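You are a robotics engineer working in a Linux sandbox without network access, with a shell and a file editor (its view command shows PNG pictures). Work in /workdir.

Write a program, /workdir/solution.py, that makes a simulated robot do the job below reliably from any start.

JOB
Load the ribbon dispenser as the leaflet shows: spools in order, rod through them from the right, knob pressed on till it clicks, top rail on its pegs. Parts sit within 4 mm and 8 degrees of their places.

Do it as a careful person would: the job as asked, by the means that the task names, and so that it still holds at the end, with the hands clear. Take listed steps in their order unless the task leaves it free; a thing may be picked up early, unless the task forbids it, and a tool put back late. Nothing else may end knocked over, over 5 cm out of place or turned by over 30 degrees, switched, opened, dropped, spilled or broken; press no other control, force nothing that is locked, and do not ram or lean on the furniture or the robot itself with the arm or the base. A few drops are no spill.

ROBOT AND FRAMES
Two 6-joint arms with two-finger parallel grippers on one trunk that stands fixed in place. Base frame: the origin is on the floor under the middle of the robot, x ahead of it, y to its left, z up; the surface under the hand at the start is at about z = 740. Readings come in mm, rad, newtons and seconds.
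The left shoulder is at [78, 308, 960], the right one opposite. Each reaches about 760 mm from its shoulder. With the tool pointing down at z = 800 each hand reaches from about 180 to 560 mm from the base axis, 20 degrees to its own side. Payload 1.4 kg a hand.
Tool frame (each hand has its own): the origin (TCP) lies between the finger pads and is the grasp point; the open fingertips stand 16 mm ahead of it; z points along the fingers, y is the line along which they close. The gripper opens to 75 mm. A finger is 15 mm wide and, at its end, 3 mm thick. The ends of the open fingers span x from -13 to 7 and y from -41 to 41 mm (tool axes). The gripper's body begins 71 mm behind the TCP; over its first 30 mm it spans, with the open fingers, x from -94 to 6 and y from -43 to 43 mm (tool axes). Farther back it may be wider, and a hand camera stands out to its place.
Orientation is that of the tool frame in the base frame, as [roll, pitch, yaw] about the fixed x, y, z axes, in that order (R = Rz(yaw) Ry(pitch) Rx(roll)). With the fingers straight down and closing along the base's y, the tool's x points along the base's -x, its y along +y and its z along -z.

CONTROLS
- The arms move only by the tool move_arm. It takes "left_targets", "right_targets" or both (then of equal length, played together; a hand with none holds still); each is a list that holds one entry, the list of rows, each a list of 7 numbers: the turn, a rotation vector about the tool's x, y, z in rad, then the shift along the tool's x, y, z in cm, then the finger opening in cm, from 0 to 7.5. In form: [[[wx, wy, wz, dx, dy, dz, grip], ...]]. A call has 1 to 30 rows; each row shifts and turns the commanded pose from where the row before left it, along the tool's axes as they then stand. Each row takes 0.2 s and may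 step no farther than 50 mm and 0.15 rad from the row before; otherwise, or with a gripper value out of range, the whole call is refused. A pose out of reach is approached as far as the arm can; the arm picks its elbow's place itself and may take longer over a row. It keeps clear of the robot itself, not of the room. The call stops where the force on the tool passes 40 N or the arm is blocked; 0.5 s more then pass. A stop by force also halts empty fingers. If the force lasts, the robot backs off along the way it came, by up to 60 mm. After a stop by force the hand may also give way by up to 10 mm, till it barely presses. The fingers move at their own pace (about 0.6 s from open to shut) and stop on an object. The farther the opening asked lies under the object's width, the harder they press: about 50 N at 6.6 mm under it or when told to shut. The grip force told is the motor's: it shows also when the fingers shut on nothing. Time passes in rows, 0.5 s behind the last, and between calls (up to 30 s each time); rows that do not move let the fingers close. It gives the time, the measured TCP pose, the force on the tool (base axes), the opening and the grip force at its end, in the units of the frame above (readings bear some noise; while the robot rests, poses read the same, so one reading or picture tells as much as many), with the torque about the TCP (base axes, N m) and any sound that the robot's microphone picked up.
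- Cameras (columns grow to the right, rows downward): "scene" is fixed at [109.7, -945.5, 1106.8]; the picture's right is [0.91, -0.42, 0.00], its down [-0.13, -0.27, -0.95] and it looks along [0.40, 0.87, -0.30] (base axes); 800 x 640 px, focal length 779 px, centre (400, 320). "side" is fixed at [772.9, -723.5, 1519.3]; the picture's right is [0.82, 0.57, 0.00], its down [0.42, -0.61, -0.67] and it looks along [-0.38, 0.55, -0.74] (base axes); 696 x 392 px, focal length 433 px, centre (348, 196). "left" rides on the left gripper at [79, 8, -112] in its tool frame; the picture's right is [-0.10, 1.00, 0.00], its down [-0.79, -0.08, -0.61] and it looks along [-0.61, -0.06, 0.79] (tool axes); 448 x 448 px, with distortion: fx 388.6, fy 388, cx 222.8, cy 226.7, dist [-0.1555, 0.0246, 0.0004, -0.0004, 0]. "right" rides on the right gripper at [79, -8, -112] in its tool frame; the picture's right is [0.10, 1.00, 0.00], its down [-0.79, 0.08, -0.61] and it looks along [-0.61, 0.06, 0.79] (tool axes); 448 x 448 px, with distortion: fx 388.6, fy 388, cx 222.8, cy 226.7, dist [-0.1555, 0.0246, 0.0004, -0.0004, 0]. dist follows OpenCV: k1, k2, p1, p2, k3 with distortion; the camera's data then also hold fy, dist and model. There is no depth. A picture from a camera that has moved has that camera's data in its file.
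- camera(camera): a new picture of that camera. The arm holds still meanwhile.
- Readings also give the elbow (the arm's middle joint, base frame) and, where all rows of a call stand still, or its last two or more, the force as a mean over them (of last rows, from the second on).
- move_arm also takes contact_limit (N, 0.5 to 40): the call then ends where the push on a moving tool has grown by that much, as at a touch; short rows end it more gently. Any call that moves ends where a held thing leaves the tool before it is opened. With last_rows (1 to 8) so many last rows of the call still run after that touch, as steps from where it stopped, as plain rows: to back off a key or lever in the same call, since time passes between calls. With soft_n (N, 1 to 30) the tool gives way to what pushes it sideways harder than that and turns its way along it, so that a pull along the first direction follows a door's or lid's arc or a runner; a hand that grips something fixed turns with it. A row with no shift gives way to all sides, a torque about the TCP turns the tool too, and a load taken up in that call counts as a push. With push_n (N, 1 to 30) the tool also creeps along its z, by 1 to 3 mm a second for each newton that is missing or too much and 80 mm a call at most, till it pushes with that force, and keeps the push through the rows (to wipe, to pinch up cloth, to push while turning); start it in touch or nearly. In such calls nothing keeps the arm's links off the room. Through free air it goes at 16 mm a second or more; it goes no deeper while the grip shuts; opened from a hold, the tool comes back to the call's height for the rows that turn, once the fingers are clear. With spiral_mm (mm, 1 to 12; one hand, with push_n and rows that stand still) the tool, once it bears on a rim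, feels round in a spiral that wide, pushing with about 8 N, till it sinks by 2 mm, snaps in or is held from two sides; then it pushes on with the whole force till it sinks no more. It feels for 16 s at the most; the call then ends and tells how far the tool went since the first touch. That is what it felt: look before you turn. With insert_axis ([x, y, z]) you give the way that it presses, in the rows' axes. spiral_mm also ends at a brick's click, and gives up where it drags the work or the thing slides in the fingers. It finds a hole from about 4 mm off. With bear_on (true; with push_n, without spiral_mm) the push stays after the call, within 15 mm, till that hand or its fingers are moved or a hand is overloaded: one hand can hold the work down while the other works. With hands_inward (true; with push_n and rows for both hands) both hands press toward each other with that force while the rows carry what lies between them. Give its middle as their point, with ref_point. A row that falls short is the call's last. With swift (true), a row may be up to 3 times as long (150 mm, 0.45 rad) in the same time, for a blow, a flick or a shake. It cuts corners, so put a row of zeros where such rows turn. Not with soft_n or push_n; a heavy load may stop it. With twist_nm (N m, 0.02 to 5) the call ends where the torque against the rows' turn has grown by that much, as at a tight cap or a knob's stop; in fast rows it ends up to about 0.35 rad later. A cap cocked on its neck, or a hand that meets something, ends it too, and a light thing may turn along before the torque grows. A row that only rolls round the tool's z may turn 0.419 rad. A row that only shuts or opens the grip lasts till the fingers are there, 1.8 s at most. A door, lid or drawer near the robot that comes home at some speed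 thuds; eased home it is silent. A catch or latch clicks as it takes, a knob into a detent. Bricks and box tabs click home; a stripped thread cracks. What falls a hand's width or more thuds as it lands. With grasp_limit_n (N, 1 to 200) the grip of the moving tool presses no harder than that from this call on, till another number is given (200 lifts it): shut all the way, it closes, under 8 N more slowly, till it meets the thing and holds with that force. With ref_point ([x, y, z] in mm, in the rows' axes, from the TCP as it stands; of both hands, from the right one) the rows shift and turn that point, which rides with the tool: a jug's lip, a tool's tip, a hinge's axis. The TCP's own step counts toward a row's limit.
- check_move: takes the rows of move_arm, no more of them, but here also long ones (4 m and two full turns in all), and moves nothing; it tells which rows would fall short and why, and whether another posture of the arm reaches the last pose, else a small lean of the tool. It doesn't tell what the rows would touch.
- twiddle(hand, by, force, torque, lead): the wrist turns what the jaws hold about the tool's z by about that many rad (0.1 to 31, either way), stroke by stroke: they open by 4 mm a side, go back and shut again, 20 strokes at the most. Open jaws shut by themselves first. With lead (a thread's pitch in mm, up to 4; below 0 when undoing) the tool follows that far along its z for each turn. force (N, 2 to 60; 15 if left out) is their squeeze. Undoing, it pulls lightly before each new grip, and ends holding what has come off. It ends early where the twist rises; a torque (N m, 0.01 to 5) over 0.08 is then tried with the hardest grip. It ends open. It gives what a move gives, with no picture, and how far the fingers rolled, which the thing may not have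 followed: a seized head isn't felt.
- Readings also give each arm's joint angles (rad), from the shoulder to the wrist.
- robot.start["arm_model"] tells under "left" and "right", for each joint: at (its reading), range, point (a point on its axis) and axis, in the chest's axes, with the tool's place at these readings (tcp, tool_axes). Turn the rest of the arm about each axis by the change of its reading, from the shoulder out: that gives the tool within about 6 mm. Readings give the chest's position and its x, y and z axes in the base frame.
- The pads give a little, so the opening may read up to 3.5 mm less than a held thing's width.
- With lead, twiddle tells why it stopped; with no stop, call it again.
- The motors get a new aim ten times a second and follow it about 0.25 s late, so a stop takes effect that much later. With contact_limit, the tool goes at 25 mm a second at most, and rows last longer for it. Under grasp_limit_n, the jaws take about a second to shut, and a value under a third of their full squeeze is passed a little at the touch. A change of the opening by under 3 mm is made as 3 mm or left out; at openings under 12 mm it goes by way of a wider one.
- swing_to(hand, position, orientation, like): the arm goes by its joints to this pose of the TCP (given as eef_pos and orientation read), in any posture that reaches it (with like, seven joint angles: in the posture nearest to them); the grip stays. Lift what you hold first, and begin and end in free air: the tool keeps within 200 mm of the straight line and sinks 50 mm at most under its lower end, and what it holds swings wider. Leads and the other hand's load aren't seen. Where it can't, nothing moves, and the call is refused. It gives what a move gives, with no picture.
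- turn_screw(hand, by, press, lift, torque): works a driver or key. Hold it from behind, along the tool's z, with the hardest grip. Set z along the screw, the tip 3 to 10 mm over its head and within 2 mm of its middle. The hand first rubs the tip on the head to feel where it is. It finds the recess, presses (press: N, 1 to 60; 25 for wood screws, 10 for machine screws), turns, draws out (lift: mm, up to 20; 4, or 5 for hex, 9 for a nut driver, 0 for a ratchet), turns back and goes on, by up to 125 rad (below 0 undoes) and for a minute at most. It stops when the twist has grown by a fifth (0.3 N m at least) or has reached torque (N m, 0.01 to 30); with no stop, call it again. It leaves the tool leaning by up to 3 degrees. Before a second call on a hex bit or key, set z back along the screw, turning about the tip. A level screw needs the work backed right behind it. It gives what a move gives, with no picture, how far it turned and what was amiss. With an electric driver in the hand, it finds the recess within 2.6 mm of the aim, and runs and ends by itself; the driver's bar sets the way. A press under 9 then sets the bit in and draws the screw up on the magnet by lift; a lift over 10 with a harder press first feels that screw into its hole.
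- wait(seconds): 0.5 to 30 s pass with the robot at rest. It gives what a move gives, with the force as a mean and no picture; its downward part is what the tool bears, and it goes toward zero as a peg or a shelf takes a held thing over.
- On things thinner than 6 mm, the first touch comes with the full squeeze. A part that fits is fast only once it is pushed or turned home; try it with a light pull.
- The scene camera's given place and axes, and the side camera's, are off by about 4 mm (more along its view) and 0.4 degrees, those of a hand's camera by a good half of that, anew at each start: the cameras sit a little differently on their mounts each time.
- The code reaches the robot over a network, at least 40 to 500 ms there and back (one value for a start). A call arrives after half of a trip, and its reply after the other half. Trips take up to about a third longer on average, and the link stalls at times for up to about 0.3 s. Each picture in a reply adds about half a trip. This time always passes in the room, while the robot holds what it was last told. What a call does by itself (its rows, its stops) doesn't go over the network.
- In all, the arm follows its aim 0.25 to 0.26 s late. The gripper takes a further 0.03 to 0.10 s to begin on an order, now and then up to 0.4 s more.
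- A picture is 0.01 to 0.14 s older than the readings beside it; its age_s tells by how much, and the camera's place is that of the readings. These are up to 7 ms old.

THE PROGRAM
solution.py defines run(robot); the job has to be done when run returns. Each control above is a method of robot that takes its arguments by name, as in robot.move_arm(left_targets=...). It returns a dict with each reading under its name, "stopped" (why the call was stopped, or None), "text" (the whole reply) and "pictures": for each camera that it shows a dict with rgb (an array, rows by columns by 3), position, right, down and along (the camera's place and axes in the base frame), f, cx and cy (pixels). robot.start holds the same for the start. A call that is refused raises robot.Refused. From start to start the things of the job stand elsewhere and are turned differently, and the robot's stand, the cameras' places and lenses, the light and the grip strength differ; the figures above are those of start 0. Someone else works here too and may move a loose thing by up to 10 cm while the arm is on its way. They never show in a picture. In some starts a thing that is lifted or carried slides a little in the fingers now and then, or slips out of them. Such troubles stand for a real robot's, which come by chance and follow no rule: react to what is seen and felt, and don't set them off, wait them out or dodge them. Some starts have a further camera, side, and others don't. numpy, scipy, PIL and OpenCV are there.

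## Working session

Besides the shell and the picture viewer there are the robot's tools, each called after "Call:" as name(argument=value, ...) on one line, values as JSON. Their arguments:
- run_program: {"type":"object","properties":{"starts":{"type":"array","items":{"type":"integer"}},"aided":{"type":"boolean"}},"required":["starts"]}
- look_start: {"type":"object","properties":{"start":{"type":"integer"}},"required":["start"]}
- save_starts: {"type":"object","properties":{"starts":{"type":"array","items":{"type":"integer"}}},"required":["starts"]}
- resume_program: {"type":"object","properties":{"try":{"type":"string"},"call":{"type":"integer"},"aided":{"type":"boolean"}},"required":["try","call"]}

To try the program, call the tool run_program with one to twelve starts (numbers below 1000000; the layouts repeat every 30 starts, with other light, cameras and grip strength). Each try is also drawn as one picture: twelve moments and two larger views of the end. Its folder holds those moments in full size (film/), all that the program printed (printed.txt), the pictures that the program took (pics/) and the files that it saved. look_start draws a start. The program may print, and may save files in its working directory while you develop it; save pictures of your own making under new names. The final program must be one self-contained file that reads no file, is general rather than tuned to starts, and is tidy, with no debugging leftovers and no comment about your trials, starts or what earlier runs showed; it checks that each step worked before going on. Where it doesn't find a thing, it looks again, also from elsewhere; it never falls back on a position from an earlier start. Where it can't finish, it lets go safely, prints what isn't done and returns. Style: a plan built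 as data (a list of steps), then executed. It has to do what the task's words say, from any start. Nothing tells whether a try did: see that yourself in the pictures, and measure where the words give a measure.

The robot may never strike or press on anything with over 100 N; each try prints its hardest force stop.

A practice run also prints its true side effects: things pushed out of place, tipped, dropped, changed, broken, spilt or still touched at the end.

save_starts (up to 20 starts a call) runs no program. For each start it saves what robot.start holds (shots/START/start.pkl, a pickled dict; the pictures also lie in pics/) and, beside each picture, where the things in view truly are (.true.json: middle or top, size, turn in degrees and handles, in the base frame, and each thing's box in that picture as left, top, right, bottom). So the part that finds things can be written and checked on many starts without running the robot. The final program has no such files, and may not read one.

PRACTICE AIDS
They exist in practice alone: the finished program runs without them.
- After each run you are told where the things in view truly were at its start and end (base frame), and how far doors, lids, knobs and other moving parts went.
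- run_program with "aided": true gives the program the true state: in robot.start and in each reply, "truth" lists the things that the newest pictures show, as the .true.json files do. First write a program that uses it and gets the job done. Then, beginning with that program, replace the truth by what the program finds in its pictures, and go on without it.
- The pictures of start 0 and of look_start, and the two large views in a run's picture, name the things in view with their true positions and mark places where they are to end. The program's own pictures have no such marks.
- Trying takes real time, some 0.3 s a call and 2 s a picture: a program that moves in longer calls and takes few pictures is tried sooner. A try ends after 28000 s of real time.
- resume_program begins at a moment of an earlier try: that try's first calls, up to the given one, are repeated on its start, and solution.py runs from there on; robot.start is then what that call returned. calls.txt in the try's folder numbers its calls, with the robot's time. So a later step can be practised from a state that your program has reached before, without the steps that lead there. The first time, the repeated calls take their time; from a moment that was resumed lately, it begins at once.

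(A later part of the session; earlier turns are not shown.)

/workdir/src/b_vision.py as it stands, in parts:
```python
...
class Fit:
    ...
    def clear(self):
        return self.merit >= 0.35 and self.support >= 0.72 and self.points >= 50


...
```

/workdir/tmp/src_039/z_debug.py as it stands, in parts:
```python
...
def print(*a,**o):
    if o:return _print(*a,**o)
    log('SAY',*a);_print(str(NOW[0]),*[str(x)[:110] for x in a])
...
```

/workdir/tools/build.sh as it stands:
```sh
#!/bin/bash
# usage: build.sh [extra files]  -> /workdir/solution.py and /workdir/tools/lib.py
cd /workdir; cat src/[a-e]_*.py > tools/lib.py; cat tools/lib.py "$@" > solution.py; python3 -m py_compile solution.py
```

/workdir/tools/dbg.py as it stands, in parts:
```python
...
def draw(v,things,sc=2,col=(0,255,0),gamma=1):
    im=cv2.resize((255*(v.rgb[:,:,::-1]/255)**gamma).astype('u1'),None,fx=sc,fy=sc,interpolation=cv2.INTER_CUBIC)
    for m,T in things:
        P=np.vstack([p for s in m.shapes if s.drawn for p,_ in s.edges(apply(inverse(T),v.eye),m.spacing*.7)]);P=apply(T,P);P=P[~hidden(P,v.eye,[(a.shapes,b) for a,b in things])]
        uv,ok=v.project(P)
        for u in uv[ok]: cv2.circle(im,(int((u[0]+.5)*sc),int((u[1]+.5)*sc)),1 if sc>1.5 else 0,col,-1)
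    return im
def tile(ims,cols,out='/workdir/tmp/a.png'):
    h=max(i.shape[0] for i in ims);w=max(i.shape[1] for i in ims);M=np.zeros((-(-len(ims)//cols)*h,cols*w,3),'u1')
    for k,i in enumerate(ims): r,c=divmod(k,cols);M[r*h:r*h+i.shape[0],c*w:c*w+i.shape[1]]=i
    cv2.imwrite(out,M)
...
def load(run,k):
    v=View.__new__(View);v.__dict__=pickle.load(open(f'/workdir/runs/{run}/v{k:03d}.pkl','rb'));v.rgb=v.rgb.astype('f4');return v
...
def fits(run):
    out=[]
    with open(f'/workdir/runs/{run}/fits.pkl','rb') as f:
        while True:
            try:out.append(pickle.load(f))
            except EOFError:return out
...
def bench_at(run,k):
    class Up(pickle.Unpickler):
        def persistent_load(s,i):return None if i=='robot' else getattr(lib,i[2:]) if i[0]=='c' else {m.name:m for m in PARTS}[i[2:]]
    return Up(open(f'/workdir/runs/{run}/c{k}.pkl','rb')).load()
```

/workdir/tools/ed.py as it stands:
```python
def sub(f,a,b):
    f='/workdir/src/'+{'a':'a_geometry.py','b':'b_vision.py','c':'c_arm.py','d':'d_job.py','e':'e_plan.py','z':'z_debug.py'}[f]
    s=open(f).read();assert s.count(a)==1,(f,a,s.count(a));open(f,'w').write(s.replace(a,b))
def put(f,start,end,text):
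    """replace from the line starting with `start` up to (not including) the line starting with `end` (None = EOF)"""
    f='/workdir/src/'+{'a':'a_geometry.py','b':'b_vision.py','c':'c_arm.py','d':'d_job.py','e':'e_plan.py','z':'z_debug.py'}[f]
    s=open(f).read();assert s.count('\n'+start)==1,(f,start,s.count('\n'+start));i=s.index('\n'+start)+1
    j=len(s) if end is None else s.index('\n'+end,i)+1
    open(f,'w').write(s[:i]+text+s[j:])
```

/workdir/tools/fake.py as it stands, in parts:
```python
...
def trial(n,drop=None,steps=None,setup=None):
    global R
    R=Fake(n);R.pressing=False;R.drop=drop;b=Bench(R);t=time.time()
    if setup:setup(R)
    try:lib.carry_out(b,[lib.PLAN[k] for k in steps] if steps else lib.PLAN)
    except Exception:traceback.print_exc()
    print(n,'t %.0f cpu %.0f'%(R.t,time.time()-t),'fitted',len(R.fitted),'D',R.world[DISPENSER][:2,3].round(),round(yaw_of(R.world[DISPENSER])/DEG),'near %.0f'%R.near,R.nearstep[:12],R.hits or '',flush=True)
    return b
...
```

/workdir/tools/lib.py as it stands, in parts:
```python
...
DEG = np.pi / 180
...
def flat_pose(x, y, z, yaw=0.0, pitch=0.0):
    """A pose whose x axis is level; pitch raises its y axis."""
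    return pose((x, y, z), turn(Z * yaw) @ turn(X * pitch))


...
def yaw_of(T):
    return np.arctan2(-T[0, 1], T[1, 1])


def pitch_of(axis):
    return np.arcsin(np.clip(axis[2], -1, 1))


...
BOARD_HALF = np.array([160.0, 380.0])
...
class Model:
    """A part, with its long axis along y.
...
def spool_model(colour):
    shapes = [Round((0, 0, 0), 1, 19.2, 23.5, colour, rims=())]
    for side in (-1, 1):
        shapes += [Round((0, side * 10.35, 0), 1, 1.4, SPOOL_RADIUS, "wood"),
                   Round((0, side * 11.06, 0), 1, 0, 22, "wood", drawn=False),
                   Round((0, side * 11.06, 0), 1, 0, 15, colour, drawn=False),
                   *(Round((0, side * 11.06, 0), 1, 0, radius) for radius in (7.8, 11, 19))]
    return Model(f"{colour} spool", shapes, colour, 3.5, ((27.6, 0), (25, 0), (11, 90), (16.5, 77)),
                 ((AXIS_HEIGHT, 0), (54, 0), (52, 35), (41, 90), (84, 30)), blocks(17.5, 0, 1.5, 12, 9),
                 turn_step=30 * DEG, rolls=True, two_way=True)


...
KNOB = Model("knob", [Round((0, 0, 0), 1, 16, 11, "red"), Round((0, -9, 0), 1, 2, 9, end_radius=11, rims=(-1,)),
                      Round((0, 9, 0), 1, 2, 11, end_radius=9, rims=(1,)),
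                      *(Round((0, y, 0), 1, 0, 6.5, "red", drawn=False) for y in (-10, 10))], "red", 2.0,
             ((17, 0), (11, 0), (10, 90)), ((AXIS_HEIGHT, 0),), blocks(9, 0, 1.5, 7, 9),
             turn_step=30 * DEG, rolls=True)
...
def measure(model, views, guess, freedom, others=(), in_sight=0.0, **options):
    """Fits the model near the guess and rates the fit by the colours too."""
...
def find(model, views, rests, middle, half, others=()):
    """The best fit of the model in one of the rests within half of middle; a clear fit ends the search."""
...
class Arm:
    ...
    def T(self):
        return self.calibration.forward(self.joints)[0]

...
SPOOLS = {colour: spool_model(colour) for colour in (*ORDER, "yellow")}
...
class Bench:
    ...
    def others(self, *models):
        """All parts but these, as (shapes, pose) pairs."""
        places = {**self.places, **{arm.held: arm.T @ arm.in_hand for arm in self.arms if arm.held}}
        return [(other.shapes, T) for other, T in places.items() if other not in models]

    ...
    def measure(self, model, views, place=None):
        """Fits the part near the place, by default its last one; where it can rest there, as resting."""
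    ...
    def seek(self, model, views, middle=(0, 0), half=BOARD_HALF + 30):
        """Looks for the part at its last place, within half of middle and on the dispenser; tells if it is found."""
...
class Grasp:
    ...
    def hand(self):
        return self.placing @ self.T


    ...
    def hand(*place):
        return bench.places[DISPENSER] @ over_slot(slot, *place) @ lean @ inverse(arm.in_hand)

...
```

View /workdir/tmp/a.png

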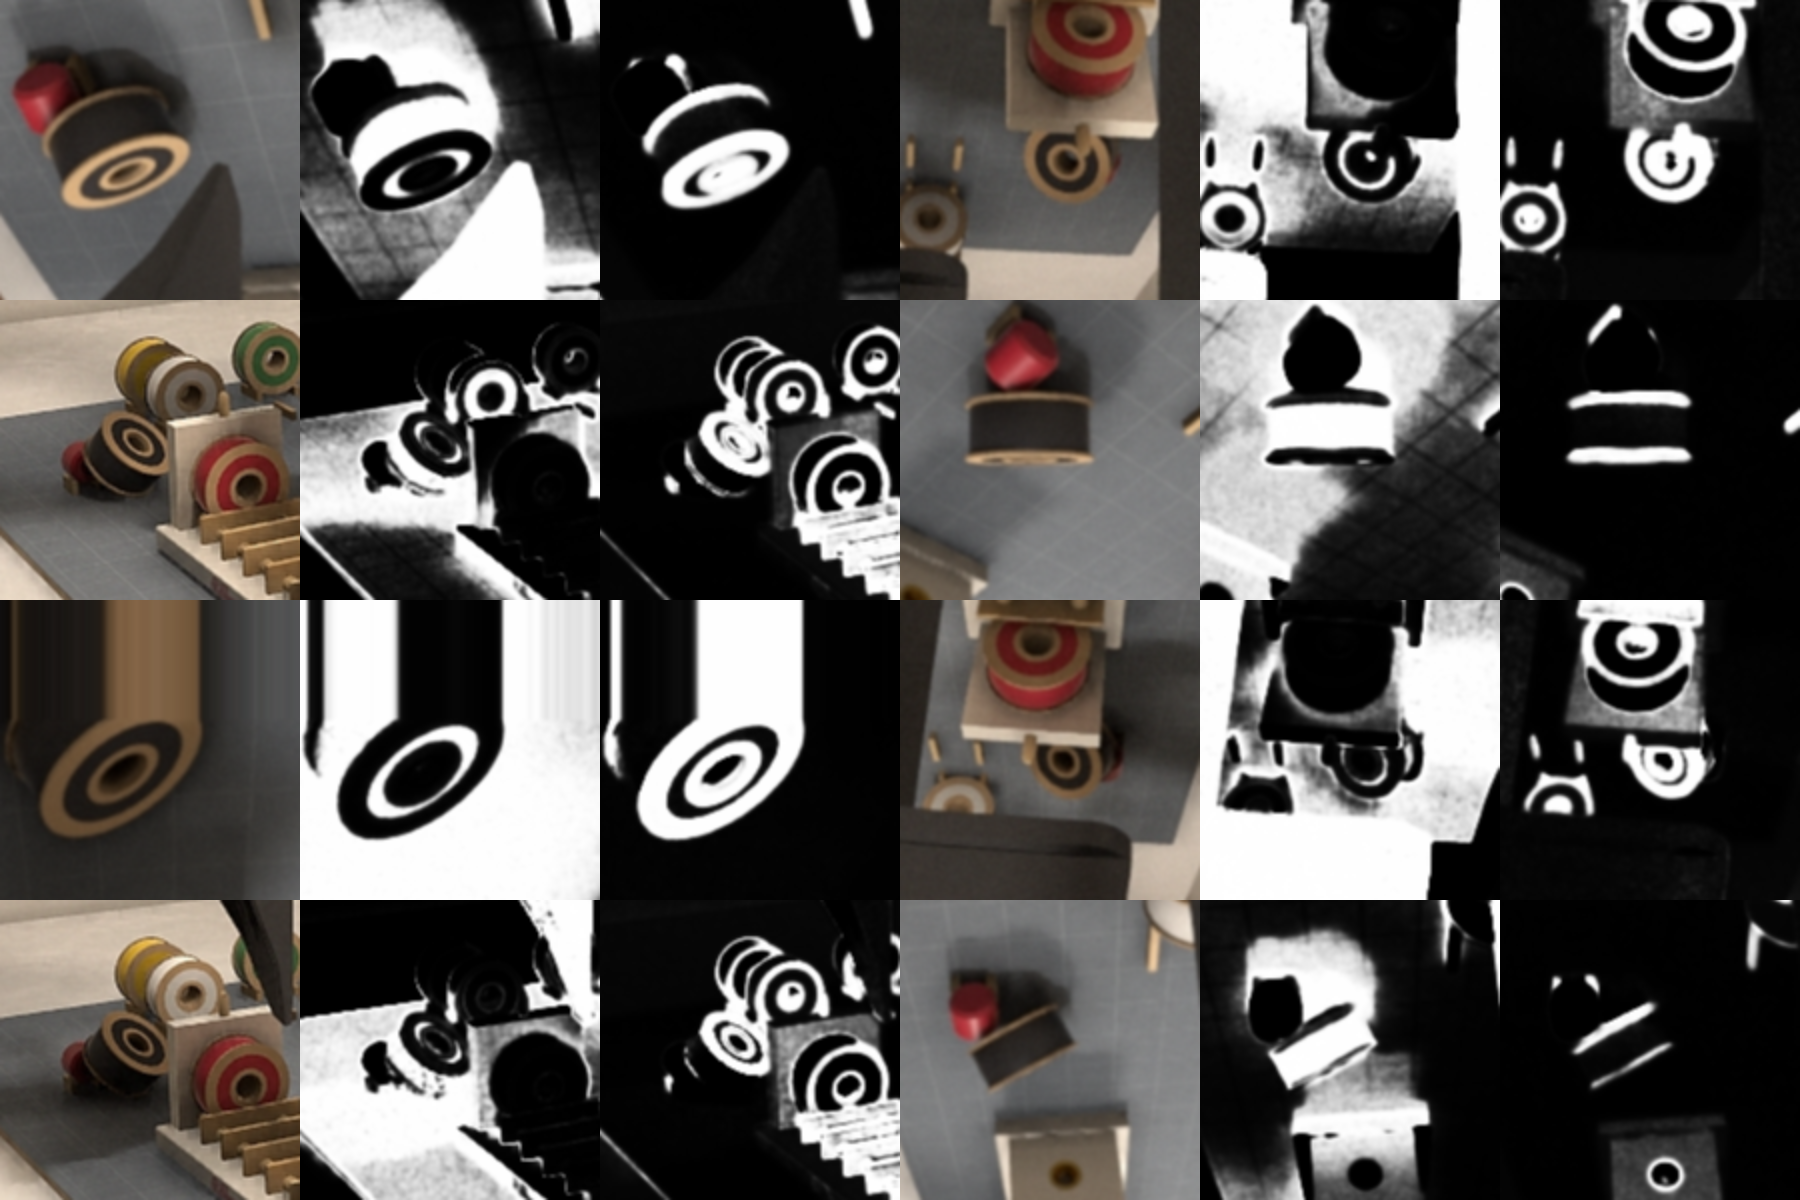

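```bash
cd /workdir/tools; export PYTHONPATH=.:$PYTHONPATH; python - <<'E'
from ed import *
sub('b','''    return Model(f"{colour} spool", shapes, colour, 3.5, ((27.6, 0), (25, 0), (11, 90), (16.5, 77)),
''','''    return Model(f"{colour} spool", shapes, colour, 3.5,
                 ((27.6, 0), (25, 0), (11, 90), (16.5, 77), (24.5, 50), (27, 25)),
''')
E
cd ..; tools/build.sh; cd tools; cat > /tmp/t1.py <<'E'
from dbg import *
run='041_start6021'
b=bench_at(run,4);m=SPOOLS['black'];b.misses=[]
for ks in (range(19,28),range(19,37),range(41,50),range(63,72)):
    V=[load(run,k) for k in ks];t=time.time();b.places[m]=b.homes[m]
    print(b.seek(m,V),b.places[m][:3,3],yaw_of(b.places[m])/DEG,pitch_of(b.places[m][:3,1])/DEG,time.time()-t)
    f=b.measure(m,V);print(f.support,f.merit,f.points)
    for r in m.rests[3:]:
        f=find(m,V,[r],np.zeros(2),BOARD_HALF+30,b.others(m));print('  ',r,f.T[:3,3],pitch_of(f.T[:3,1])/DEG,f.support,f.merit)
E
python /tmp/t1.py
```

```text
True [-73.44 178.79  24.59] 39.066131009559314 -49.8755199233662 44.321311473846436
0.8118811881188119 0.3312447811211814 707
   (16.5, 77) [-69.46 187.51  16.8 ] 73.98349366847641 0.4308823529411765 0.15729649032267487
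   (24.5, 50) [-73.5  178.84  24.72] 48.96482366454925 0.8089887640449438 0.3295982119604745
   (27, 25) [-73.62 178.97  24.78] 47.34609854166785 0.8351477449455676 0.3412431133672043
True [-73.47 178.74  24.63] 39.0388828619496 -49.6654926210117 91.78889918327332
0.8762886597938144 0.3315266906942416 1358
   (16.5, 77) [ -5.73 312.89  14.67] 81.48812170821373 0.28101644245142005 0.09113416933094465
   (24.5, 50) [-73.53 178.72  24.83] 48.20739231769368 0.8732498157700811 0.33853711737919967
   (27, 25) [-72.22 184.28  24.45] 38.095066092357946 0.4899178491411501 0.16688509534311788
True [-73.55 178.81  24.79] 39.37446159815161 -48.813464525729145 50.9097843170166
0.8492957746478873 0.34550430112028013 710
   (16.5, 77) [-69.58 187.41  17.  ] 73.6352796226603 0.4144542772861357 0.1448632514253335
   (24.5, 50) [-73.53 178.82  24.79] 48.89104318655148 0.8251748251748252 0.3376373102482614
   (27, 25) [-73.94 179.24  24.88] 45.94538179428832 0.7660910518053375 0.31519527806640246
True [-73.52 178.8   24.75] 39.29025442877367 -48.963683523388674 48.20864653587341
0.8328651685393258 0.34058108761080563 712
   (16.5, 77) [-67.07 189.1   17.55] 74.71416684541352 0.4144542772861357 0.15068684264896548
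   (24.5, 50) [-73.5  178.83  24.73] 49.08562152735212 0.8167832167832167 0.32389164942152826
   (27, 25) [-73.9  179.17  24.83] 46.03121167382164 0.7699530516431925 0.30561808562973786
```

```bash
cd /workdir; grep -n "24.5, 50" src/b_vision.py; cd tools; export PYTHONPATH=.:$PYTHONPATH; cat > /tmp/t3.py <<'E'
import fake,lib
from fake import *
said=[];lib.print=lambda *a:said.append(' '.join(a)[-48:])
_g=lib.grip
def g(b,arm,m,grasp):
    if m is SPOOLS['black']:H=b.places[m]@grasp.hand;print('  grip',arm.name,grasp.width,'z',H[:3,2],'y',H[:3,1],'at',H[:3,3])
    return _g(b,arm,m,grasp)
lib.grip=g
for n in (21,0,7,12,25):
    said.clear();trial(n,(SPOOLS['black'],flat_pose(-73.5,178.8,24.7,39*DEG,-49*DEG)),steps=[0,1,2,3,4]);print('     ',*dict.fromkeys(said[1:]),sep=' | ')
E
python /tmp/t3.py 2>&1 | cut -c1-260; grep -B8 "doesn't show between" ../runs/041_start6000/log.txt ../runs/041_start6005/log.txt -h | cut -c1-160
```

```text
85:                 ((27.6, 0), (25, 0), (11, 90), (16.5, 77), (24.5, 50), (27, 25)),
  grip left 50 z [ 0.   -0.44 -0.9 ] y [1. 0. 0.] at [  4.   228.15  30.56]
  grip left 50 z [ 0.47 -0.59 -0.66] y [ 0.78  0.63 -0.  ] at [-78.08 184.46  31.56]
  grip left 50 z [ 0.   -0.44 -0.9 ] y [1. 0. 0.] at [  3.98 228.22  30.16]
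21 t 206 cpu 8 fitted 2 D [-55. -15.] 0 near 57 find the par 
     
  grip left 50 z [ 0.   -0.44 -0.9 ] y [1. 0. 0.] at [  6.   228.15  30.56]
  grip left 50 z [ 0.47 -0.59 -0.66] y [ 0.78  0.63 -0.  ] at [-78.08 184.46  31.56]
  grip left 50 z [-0.   -0.44 -0.9 ] y [ 1. -0.  0.] at [  5.97 228.12  30.16]
0 t 267 cpu 12 fitted 2 D [-85.  15.] 0 near 97 load the bla {('load the black spool', 'held dispenser', 'black spool'): 1}
     
  grip left 50 z [ 0.   -0.44 -0.9 ] y [1. 0. 0.] at [  4.25 227.44  30.56]
  grip left 50 z [ 0.47 -0.59 -0.66] y [ 0.78  0.63 -0.  ] at [-78.08 184.46  31.56]
  grip left 50 z [ 0.   -0.44 -0.9 ] y [1. 0. 0.] at [  4.29 227.46  30.16]
7 t 273 cpu 12 fitted 2 D [-70.  15.] 0 near 97 load the bla 
     
  grip left 50 z [ 0.   -0.44 -0.9 ] y [1. 0. 0.] at [  3.21 228.4   30.56]
  grip left 50 z [ 0.47 -0.59 -0.66] y [ 0.78  0.63 -0.  ] at [-78.08 184.46  31.56]
  grip left 50 z [-0.   -0.44 -0.9 ] y [ 1. -0.  0.] at [  3.24 228.37  30.16]
12 t 207 cpu 8 fitted 2 D [-100.  -15.] 0 near 57 load the bla 
     
  grip left 50 z [ 0.   -0.44 -0.9 ] y [1. 0. 0.] at [  5.21 228.47  30.56]
  grip left 50 z [ 0.47 -0.59 -0.66] y [ 0.78  0.63 -0.  ] at [-78.08 184.46  31.56]
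  grip left 50 z [ 0.   -0.44 -0.9 ] y [1. 0. 0.] at [  5.12 228.47  30.16]
25 t 242 cpu 9 fitted 2 D [-10.  30.] 0 near 57 load the bla 
     
417/1141   FIND knob [-25.5 488.2   4.9] yaw 69.92 pitch -0.13 sup 0.96 merit 0.78
417/1141   FIND knob [0. 0. 0.] yaw -0.00 pitch 0.00 sup 0.00 merit 0.00
417/1141   fit knob [-0.1 -0.  -0.1 -0.  -0.  -0.2] sup 0.96 merit 0.78 n 95
420/1146  look 108 left False [-0.5  0.1 -0.2  0.   0.2  0.1] creep 0.4 at [-61. 499.  80.] grip 74.90
420/1146   fit knob [ 0.2 -0.8 -0.1  0.   0.  -0.1] sup 0.92 merit 0.72 n 95
420/1146  > grip left knob
424/1160  look 109 left False [ 0. -0.  0.  0. -0.  0.] creep 0.1 at [-37. 491.  15.] grip 50.90
424/1160   fit knob [-6.4  3.4 -0.1 -0.  -0.  -0.6] sup 0.45 merit 0.07 n 94
424/1160 SAY press the knob on: the knob doesn't show between the fingers
--
466/1255   fit dispenser [ 0.1 -0.6 -0.  -0.1 -0.  -0.2] sup 0.76 merit 0.56 n 277
466/1255   fit dispenser [ 0.1 -0.6 -0.  -0.1 -0.  -0.2] sup 0.76 merit 0.56 n 277
466/1255   at rod 110.00 [ -0.96 108.62  40.87] [ 1.2 -0.1  0.4]
469/1262  look 122 left False [ 0.1 -0.  -0.  -0.  -0.1  0. ] creep 0.1 at [-60. 499.  79.] grip 74.90
469/1262   fit knob [ 0.9  0.2 -0.1  0.   0.  -0.4] sup 0.91 merit 0.73 n 95
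469/1262  > grip left knob
474/1279  look 123 left False [-0.  0. -0. -0.  0. -0.] creep 0.1 at [-35. 493.  16.] grip 50.90
474/1279   fit knob [-1.9  0.7 -0.   0.   0.  -6.9] sup 0.28 merit 0.06 n 94
474/1279 SAY press the knob on: the knob doesn't show between the fingers
--
516/1376   fit dispenser [ 0.1 -0.5  0.  -0.1 -0.   0. ] sup 0.75 merit 0.54 n 271
516/1376   fit dispenser [ 0.1 -0.5  0.  -0.1 -0.   0. ] sup 0.75 merit 0.54 n 271
516/1376   at rod 110.00 [ -0.13 107.79  40.02] [-1.7 -0.7 -0.5]
519/1382  look 136 left False [ 0.1 -0.   0.  -0.1  0.  -0.1] creep 0.1 at [-60. 499.  80.] grip 74.90
519/1382   fit knob [ 0.1  0.2 -0.1  0.   0.   0.2] sup 0.90 merit 0.71 n 96
519/1382  > grip left knob
523/1395  look 137 left False [-0.  -0.2 -0.1 -0.1 -0.1 -0.1] creep 0.0 at [-35. 492.  16.] grip 50.90
523/1395   fit knob [-8.1  2.9 -0.1  0.   0.  -4.2] sup 0.40 merit 0.07 n 94
523/1395 SAY press the knob on: the knob doesn't show between the fingers
--
565/1491   fit dispenser [ 0.3 -0.7  0.  -0.2  0.  -0.1] sup 0.76 merit 0.47 n 271
565/1491   fit dispenser [ 0.3 -0.7  0.  -0.2  0.  -0.1] sup 0.76 merit 0.47 n 271
565/1491   at rod 110.00 [  1.11 107.83  40.99] [ 0.2 -0.5  0.1]
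568/1498  look 150 left False [-0.   0.1 -0.1 -0.   0.  -0. ] creep 0.1 at [-61. 499.  81.] grip 74.90
568/1498   fit knob [-0.1  0.7 -0.1  0.   0.  -0.3] sup 0.87 merit 0.71 n 95
568/1498  > grip left knob
572/1511  look 151 left False [-0.   0.3  0.   0.   0.1  0.1] creep 0.3 at [-36. 492.  16.] grip 50.90
572/1511   fit knob [-7.5  3.2 -0.   0.   0.   0.4] sup 0.45 merit 0.07 n 94
572/1511 SAY press the knob on: the knob doesn't show between the fingers
--
369/1105   fit dispenser [ 0.5 -0.7 -0.  -0.2 -0.1 -0.1] sup 0.83 merit 0.54 n 275
369/1105   fit dispenser [ 0.5 -0.7 -0.  -0.2 -0.1 -0.1] sup 0.83 merit 0.54 n 275
369/1105   at rod 110.00 [ -0.43 107.77  40.99] [-1.2 -0.3  0.5]
372/1112  look 91 left False [ 0.1 -0.2  0.1  0.  -0.  -0. ] creep 0.5 at [ -5. 527.  82.] grip 74.50
372/1112   fit knob [-0.5  0.5 -0.1 -0.  -0.  -0.8] sup 0.94 merit 0.79 n 95
372/1112  > grip left knob
376/1126  look 92 left False [-0.1  0.2 -0.  -0.  -0.   0. ] creep 0.5 at [ 15. 512.  16.] grip 50.70
376/1126   fit knob [ 5.4 -6.   0.   0.   0.   0.2] sup 0.13 merit 0.00 n 94
376/1126 SAY press the knob on: the knob doesn't show between the fingers
```

```bash
cd /workdir/tools; export PYTHONPATH=.:$PYTHONPATH; grep -A60 "STAGED knob" ../runs/041_start6000/log.txt | grep "knob\|look 9[6-9]\|look 10[0-9]\|>" | cut -c1-150; sed -n '/^42[0-4] /p' ../runs/041_start6000/ease.txt | cut -c1-200; cat > /tmp/t1.py <<'E'
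from dbg import *
ims=[]
for run,ks in (('041_start6000',(108,109,122,123,136,137)),('041_start6005',(91,92))):
    F=fits(run)
    for i,k in enumerate(ks):
        v=load(run,k);T=[T for n,vs,T,_,_ in F if n=='knob' and vs==[ks[i//2*2]]][0]
        im=np.ascontiguousarray(draw(v,[(KNOB,T)],1)[::-1,::-1]);cv2.putText(im,str(k),(4,18),0,.6,(0,255,255),2);ims.append(im)
        print(k,v.hand[:3,3],v.hand[:3,2],T[:3,3])
tile(ims,4)
E
python /tmp/t1.py
```

```text
338/953 SAY press the knob on: STAGED knob zone 1 at -27 488 yaw 70
338/953  > recover press the knob on
338/953  > free_hands
366/1003   fit knob [ 2.   0.9 -0.1 -0.   0.  -4.1] sup 0.27 merit 0.01 n 384
366/1003   FIND knob [ -99.7 -331.5    7.6] yaw -18.57 pitch 1.02 sup 0.38 merit 0.28
366/1003   FIND knob [ -86.8 -102.    39.2] yaw -5.72 pitch 1.13 sup 0.27 merit 0.08
381/1038  look 96 right True [-0.1 -0.2  0.3  0.  -0.1 -0. ] creep 0.5 at [  54. -156.  156.] grip 74.90
384/1043  look 97 left True [-0.7  3.  -3.3  0.6  0.5  0.1] creep 5.0 at [-83. 150. 159.] grip 74.90
386/1045  look 98 right True [-0.2  0.3  0.3 -0.  -0.   0. ] creep 0.2 at [ -90. -155.  156.] grip 74.90
387/1045   fit knob [-1.7  0.3 -0.2 -0.   0.  -3.2] sup 0.23 merit 0.01 n 593
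387/1045   FIND knob [ -99.8 -146.1    7. ] yaw 16.41 pitch -0.00 sup 0.42 merit 0.25
387/1045   FIND knob [-25.3 126.3  40.6] yaw 60.00 pitch 0.00 sup 1.00 merit 0.02
391/1075  look 100 left False [ 0.1 -0.   0.1 -0.  -0.   0. ] creep 0.1 at [-52. 359. 238.] grip 74.90
394/1079  look 101 left False [0.1 0.3 0.  0.  0.  0.1] creep 0.3 at [-50. 439. 240.] grip 74.90
397/1084  look 102 left False [-0.1  0.4 -0.  -0.  -0.   0. ] creep 0.4 at [ 86. 455. 240.] grip 74.90
400/1090  look 103 left True [ 0.4 -1.3 -0.4 -0.  -0.1 -0.2] creep 0.7 at [ 91. 330. 214.] grip 74.90
400/1090   fit knob [0. 0. 0. 0. 0. 0.] sup 0.00 merit 0.00 n 0
400/1090   FIND knob [-30.4 483.7  11.5] yaw 75.10 pitch 2.28 sup 0.60 merit 0.51
400/1090   FIND knob [0. 0. 0.] yaw -0.00 pitch 0.00 sup 0.00 merit 0.00
400/1090   fit knob [ 0.2 -0.5  0.2  0.5  1.8 -3.8] sup 0.55 merit 0.46 n 185
405/1110  look 104 right True [ 0.2 -0.2  0.3 -0.  -0.  -0. ] creep 0.1 at [-24. -31. 114.] grip 74.90
405/1110  > grip right rod
409/1123  look 105 right True [ 0.3  0.1  0.2 -0.1 -0.   0. ] creep 0.2 at [-26. -30.  49.] grip 49.80
414/1134  look 106 left True [ 0.4  0.1 -0.  -0.   0.   0.1] creep 0.1 at [-43. 187. 139.] grip 74.90
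417/1141  look 107 left False [ 0.1  0.3  0.1  0.  -0.   0.1] creep 0.3 at [-63. 493.  87.] grip 74.90
417/1141   fit knob [ 0.6  5.8 -3.6  1.5  4.8  3.5] sup 0.53 merit 0.45 n 95
417/1141   FIND knob [-25.5 488.2   4.9] yaw 69.92 pitch -0.13 sup 0.96 merit 0.78
417/1141   FIND knob [0. 0. 0.] yaw -0.00 pitch 0.00 sup 0.00 merit 0.00
417/1141   fit knob [-0.1 -0.  -0.1 -0.  -0.  -0.2] sup 0.96 merit 0.78 n 95
420/1146  look 108 left False [-0.5  0.1 -0.2  0.   0.2  0.1] creep 0.4 at [-61. 499.  80.] grip 74.90
420/1146   fit knob [ 0.2 -0.8 -0.1  0.   0.  -0.1] sup 0.92 merit 0.72 n 95
420/1146  > grip left knob
421 left 1 {'step': 7} [-0.9 -0.1 -1.1 -0.1  0.2  0.1] q [-0.05  0.21  0.09 -0.12 -0.04  0.08] bias [-0.    0.04 -0.17 -0.   -0.07  0.  ]
422 left 1 {'step': 6.0, 'strength': 2.8} [-0.4 -0.1 -0.8 -0.2  0.1 -0. ] q [-0.1   0.21 -0.02 -0.05 -0.2  -0.02] bias [-0.    0.04 -0.17 -0.   -0.07  0.  ]
108 [-60.58 499.36  79.57] [ 0.57 -0.22 -0.79] [-25.41 487.36   4.93]
109 [-36.58 491.26  14.74] [ 0.58 -0.22 -0.79] [-25.41 487.36   4.93]
122 [-60.17 499.44  78.81] [ 0.57 -0.22 -0.79] [-25.09 487.96   4.93]
123 [-34.84 492.65  15.56] [ 0.58 -0.21 -0.79] [-25.09 487.96   4.93]
136 [-60.32 499.01  79.94] [ 0.57 -0.22 -0.79] [-25.76 488.11   4.92]
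137 [-35.3  491.73  16.02] [ 0.58 -0.22 -0.79] [-25.76 488.11   4.92]
91 [ -4.99 526.89  81.61] [ 0.48 -0.39 -0.79] [ 22.51 504.91   4.94]
92 [ 14.77 511.93  15.89] [ 0.47 -0.4  -0.79] [ 22.51 504.91   4.94]
```

View /workdir/tmp/a.png

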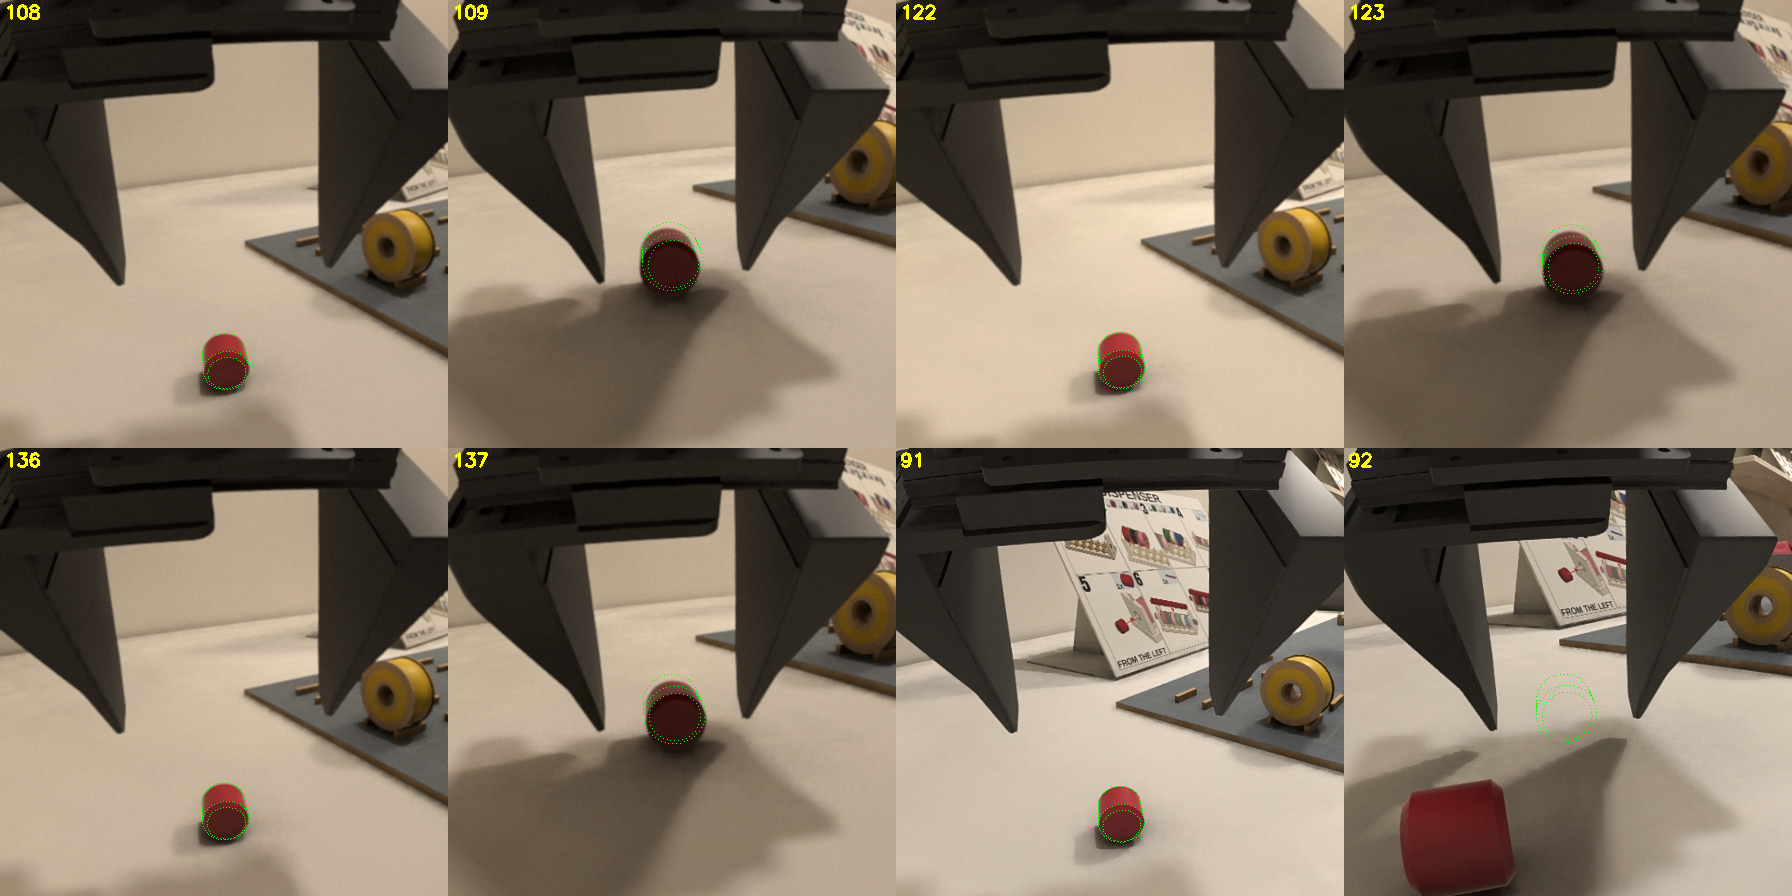

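```bash
cd /workdir && ls && wc -l src/*.py solution.py
```

```text
__pycache__
pics
runs
shots
solution.py
src
start0
tmp
tools
   211 src/a_geometry.py
   594 src/b_vision.py
   383 src/c_arm.py
   899 src/d_job.py
    71 src/e_plan.py
    41 src/exp_base.py
   102 src/z_debug.py
  2158 solution.py
  4459 total
```

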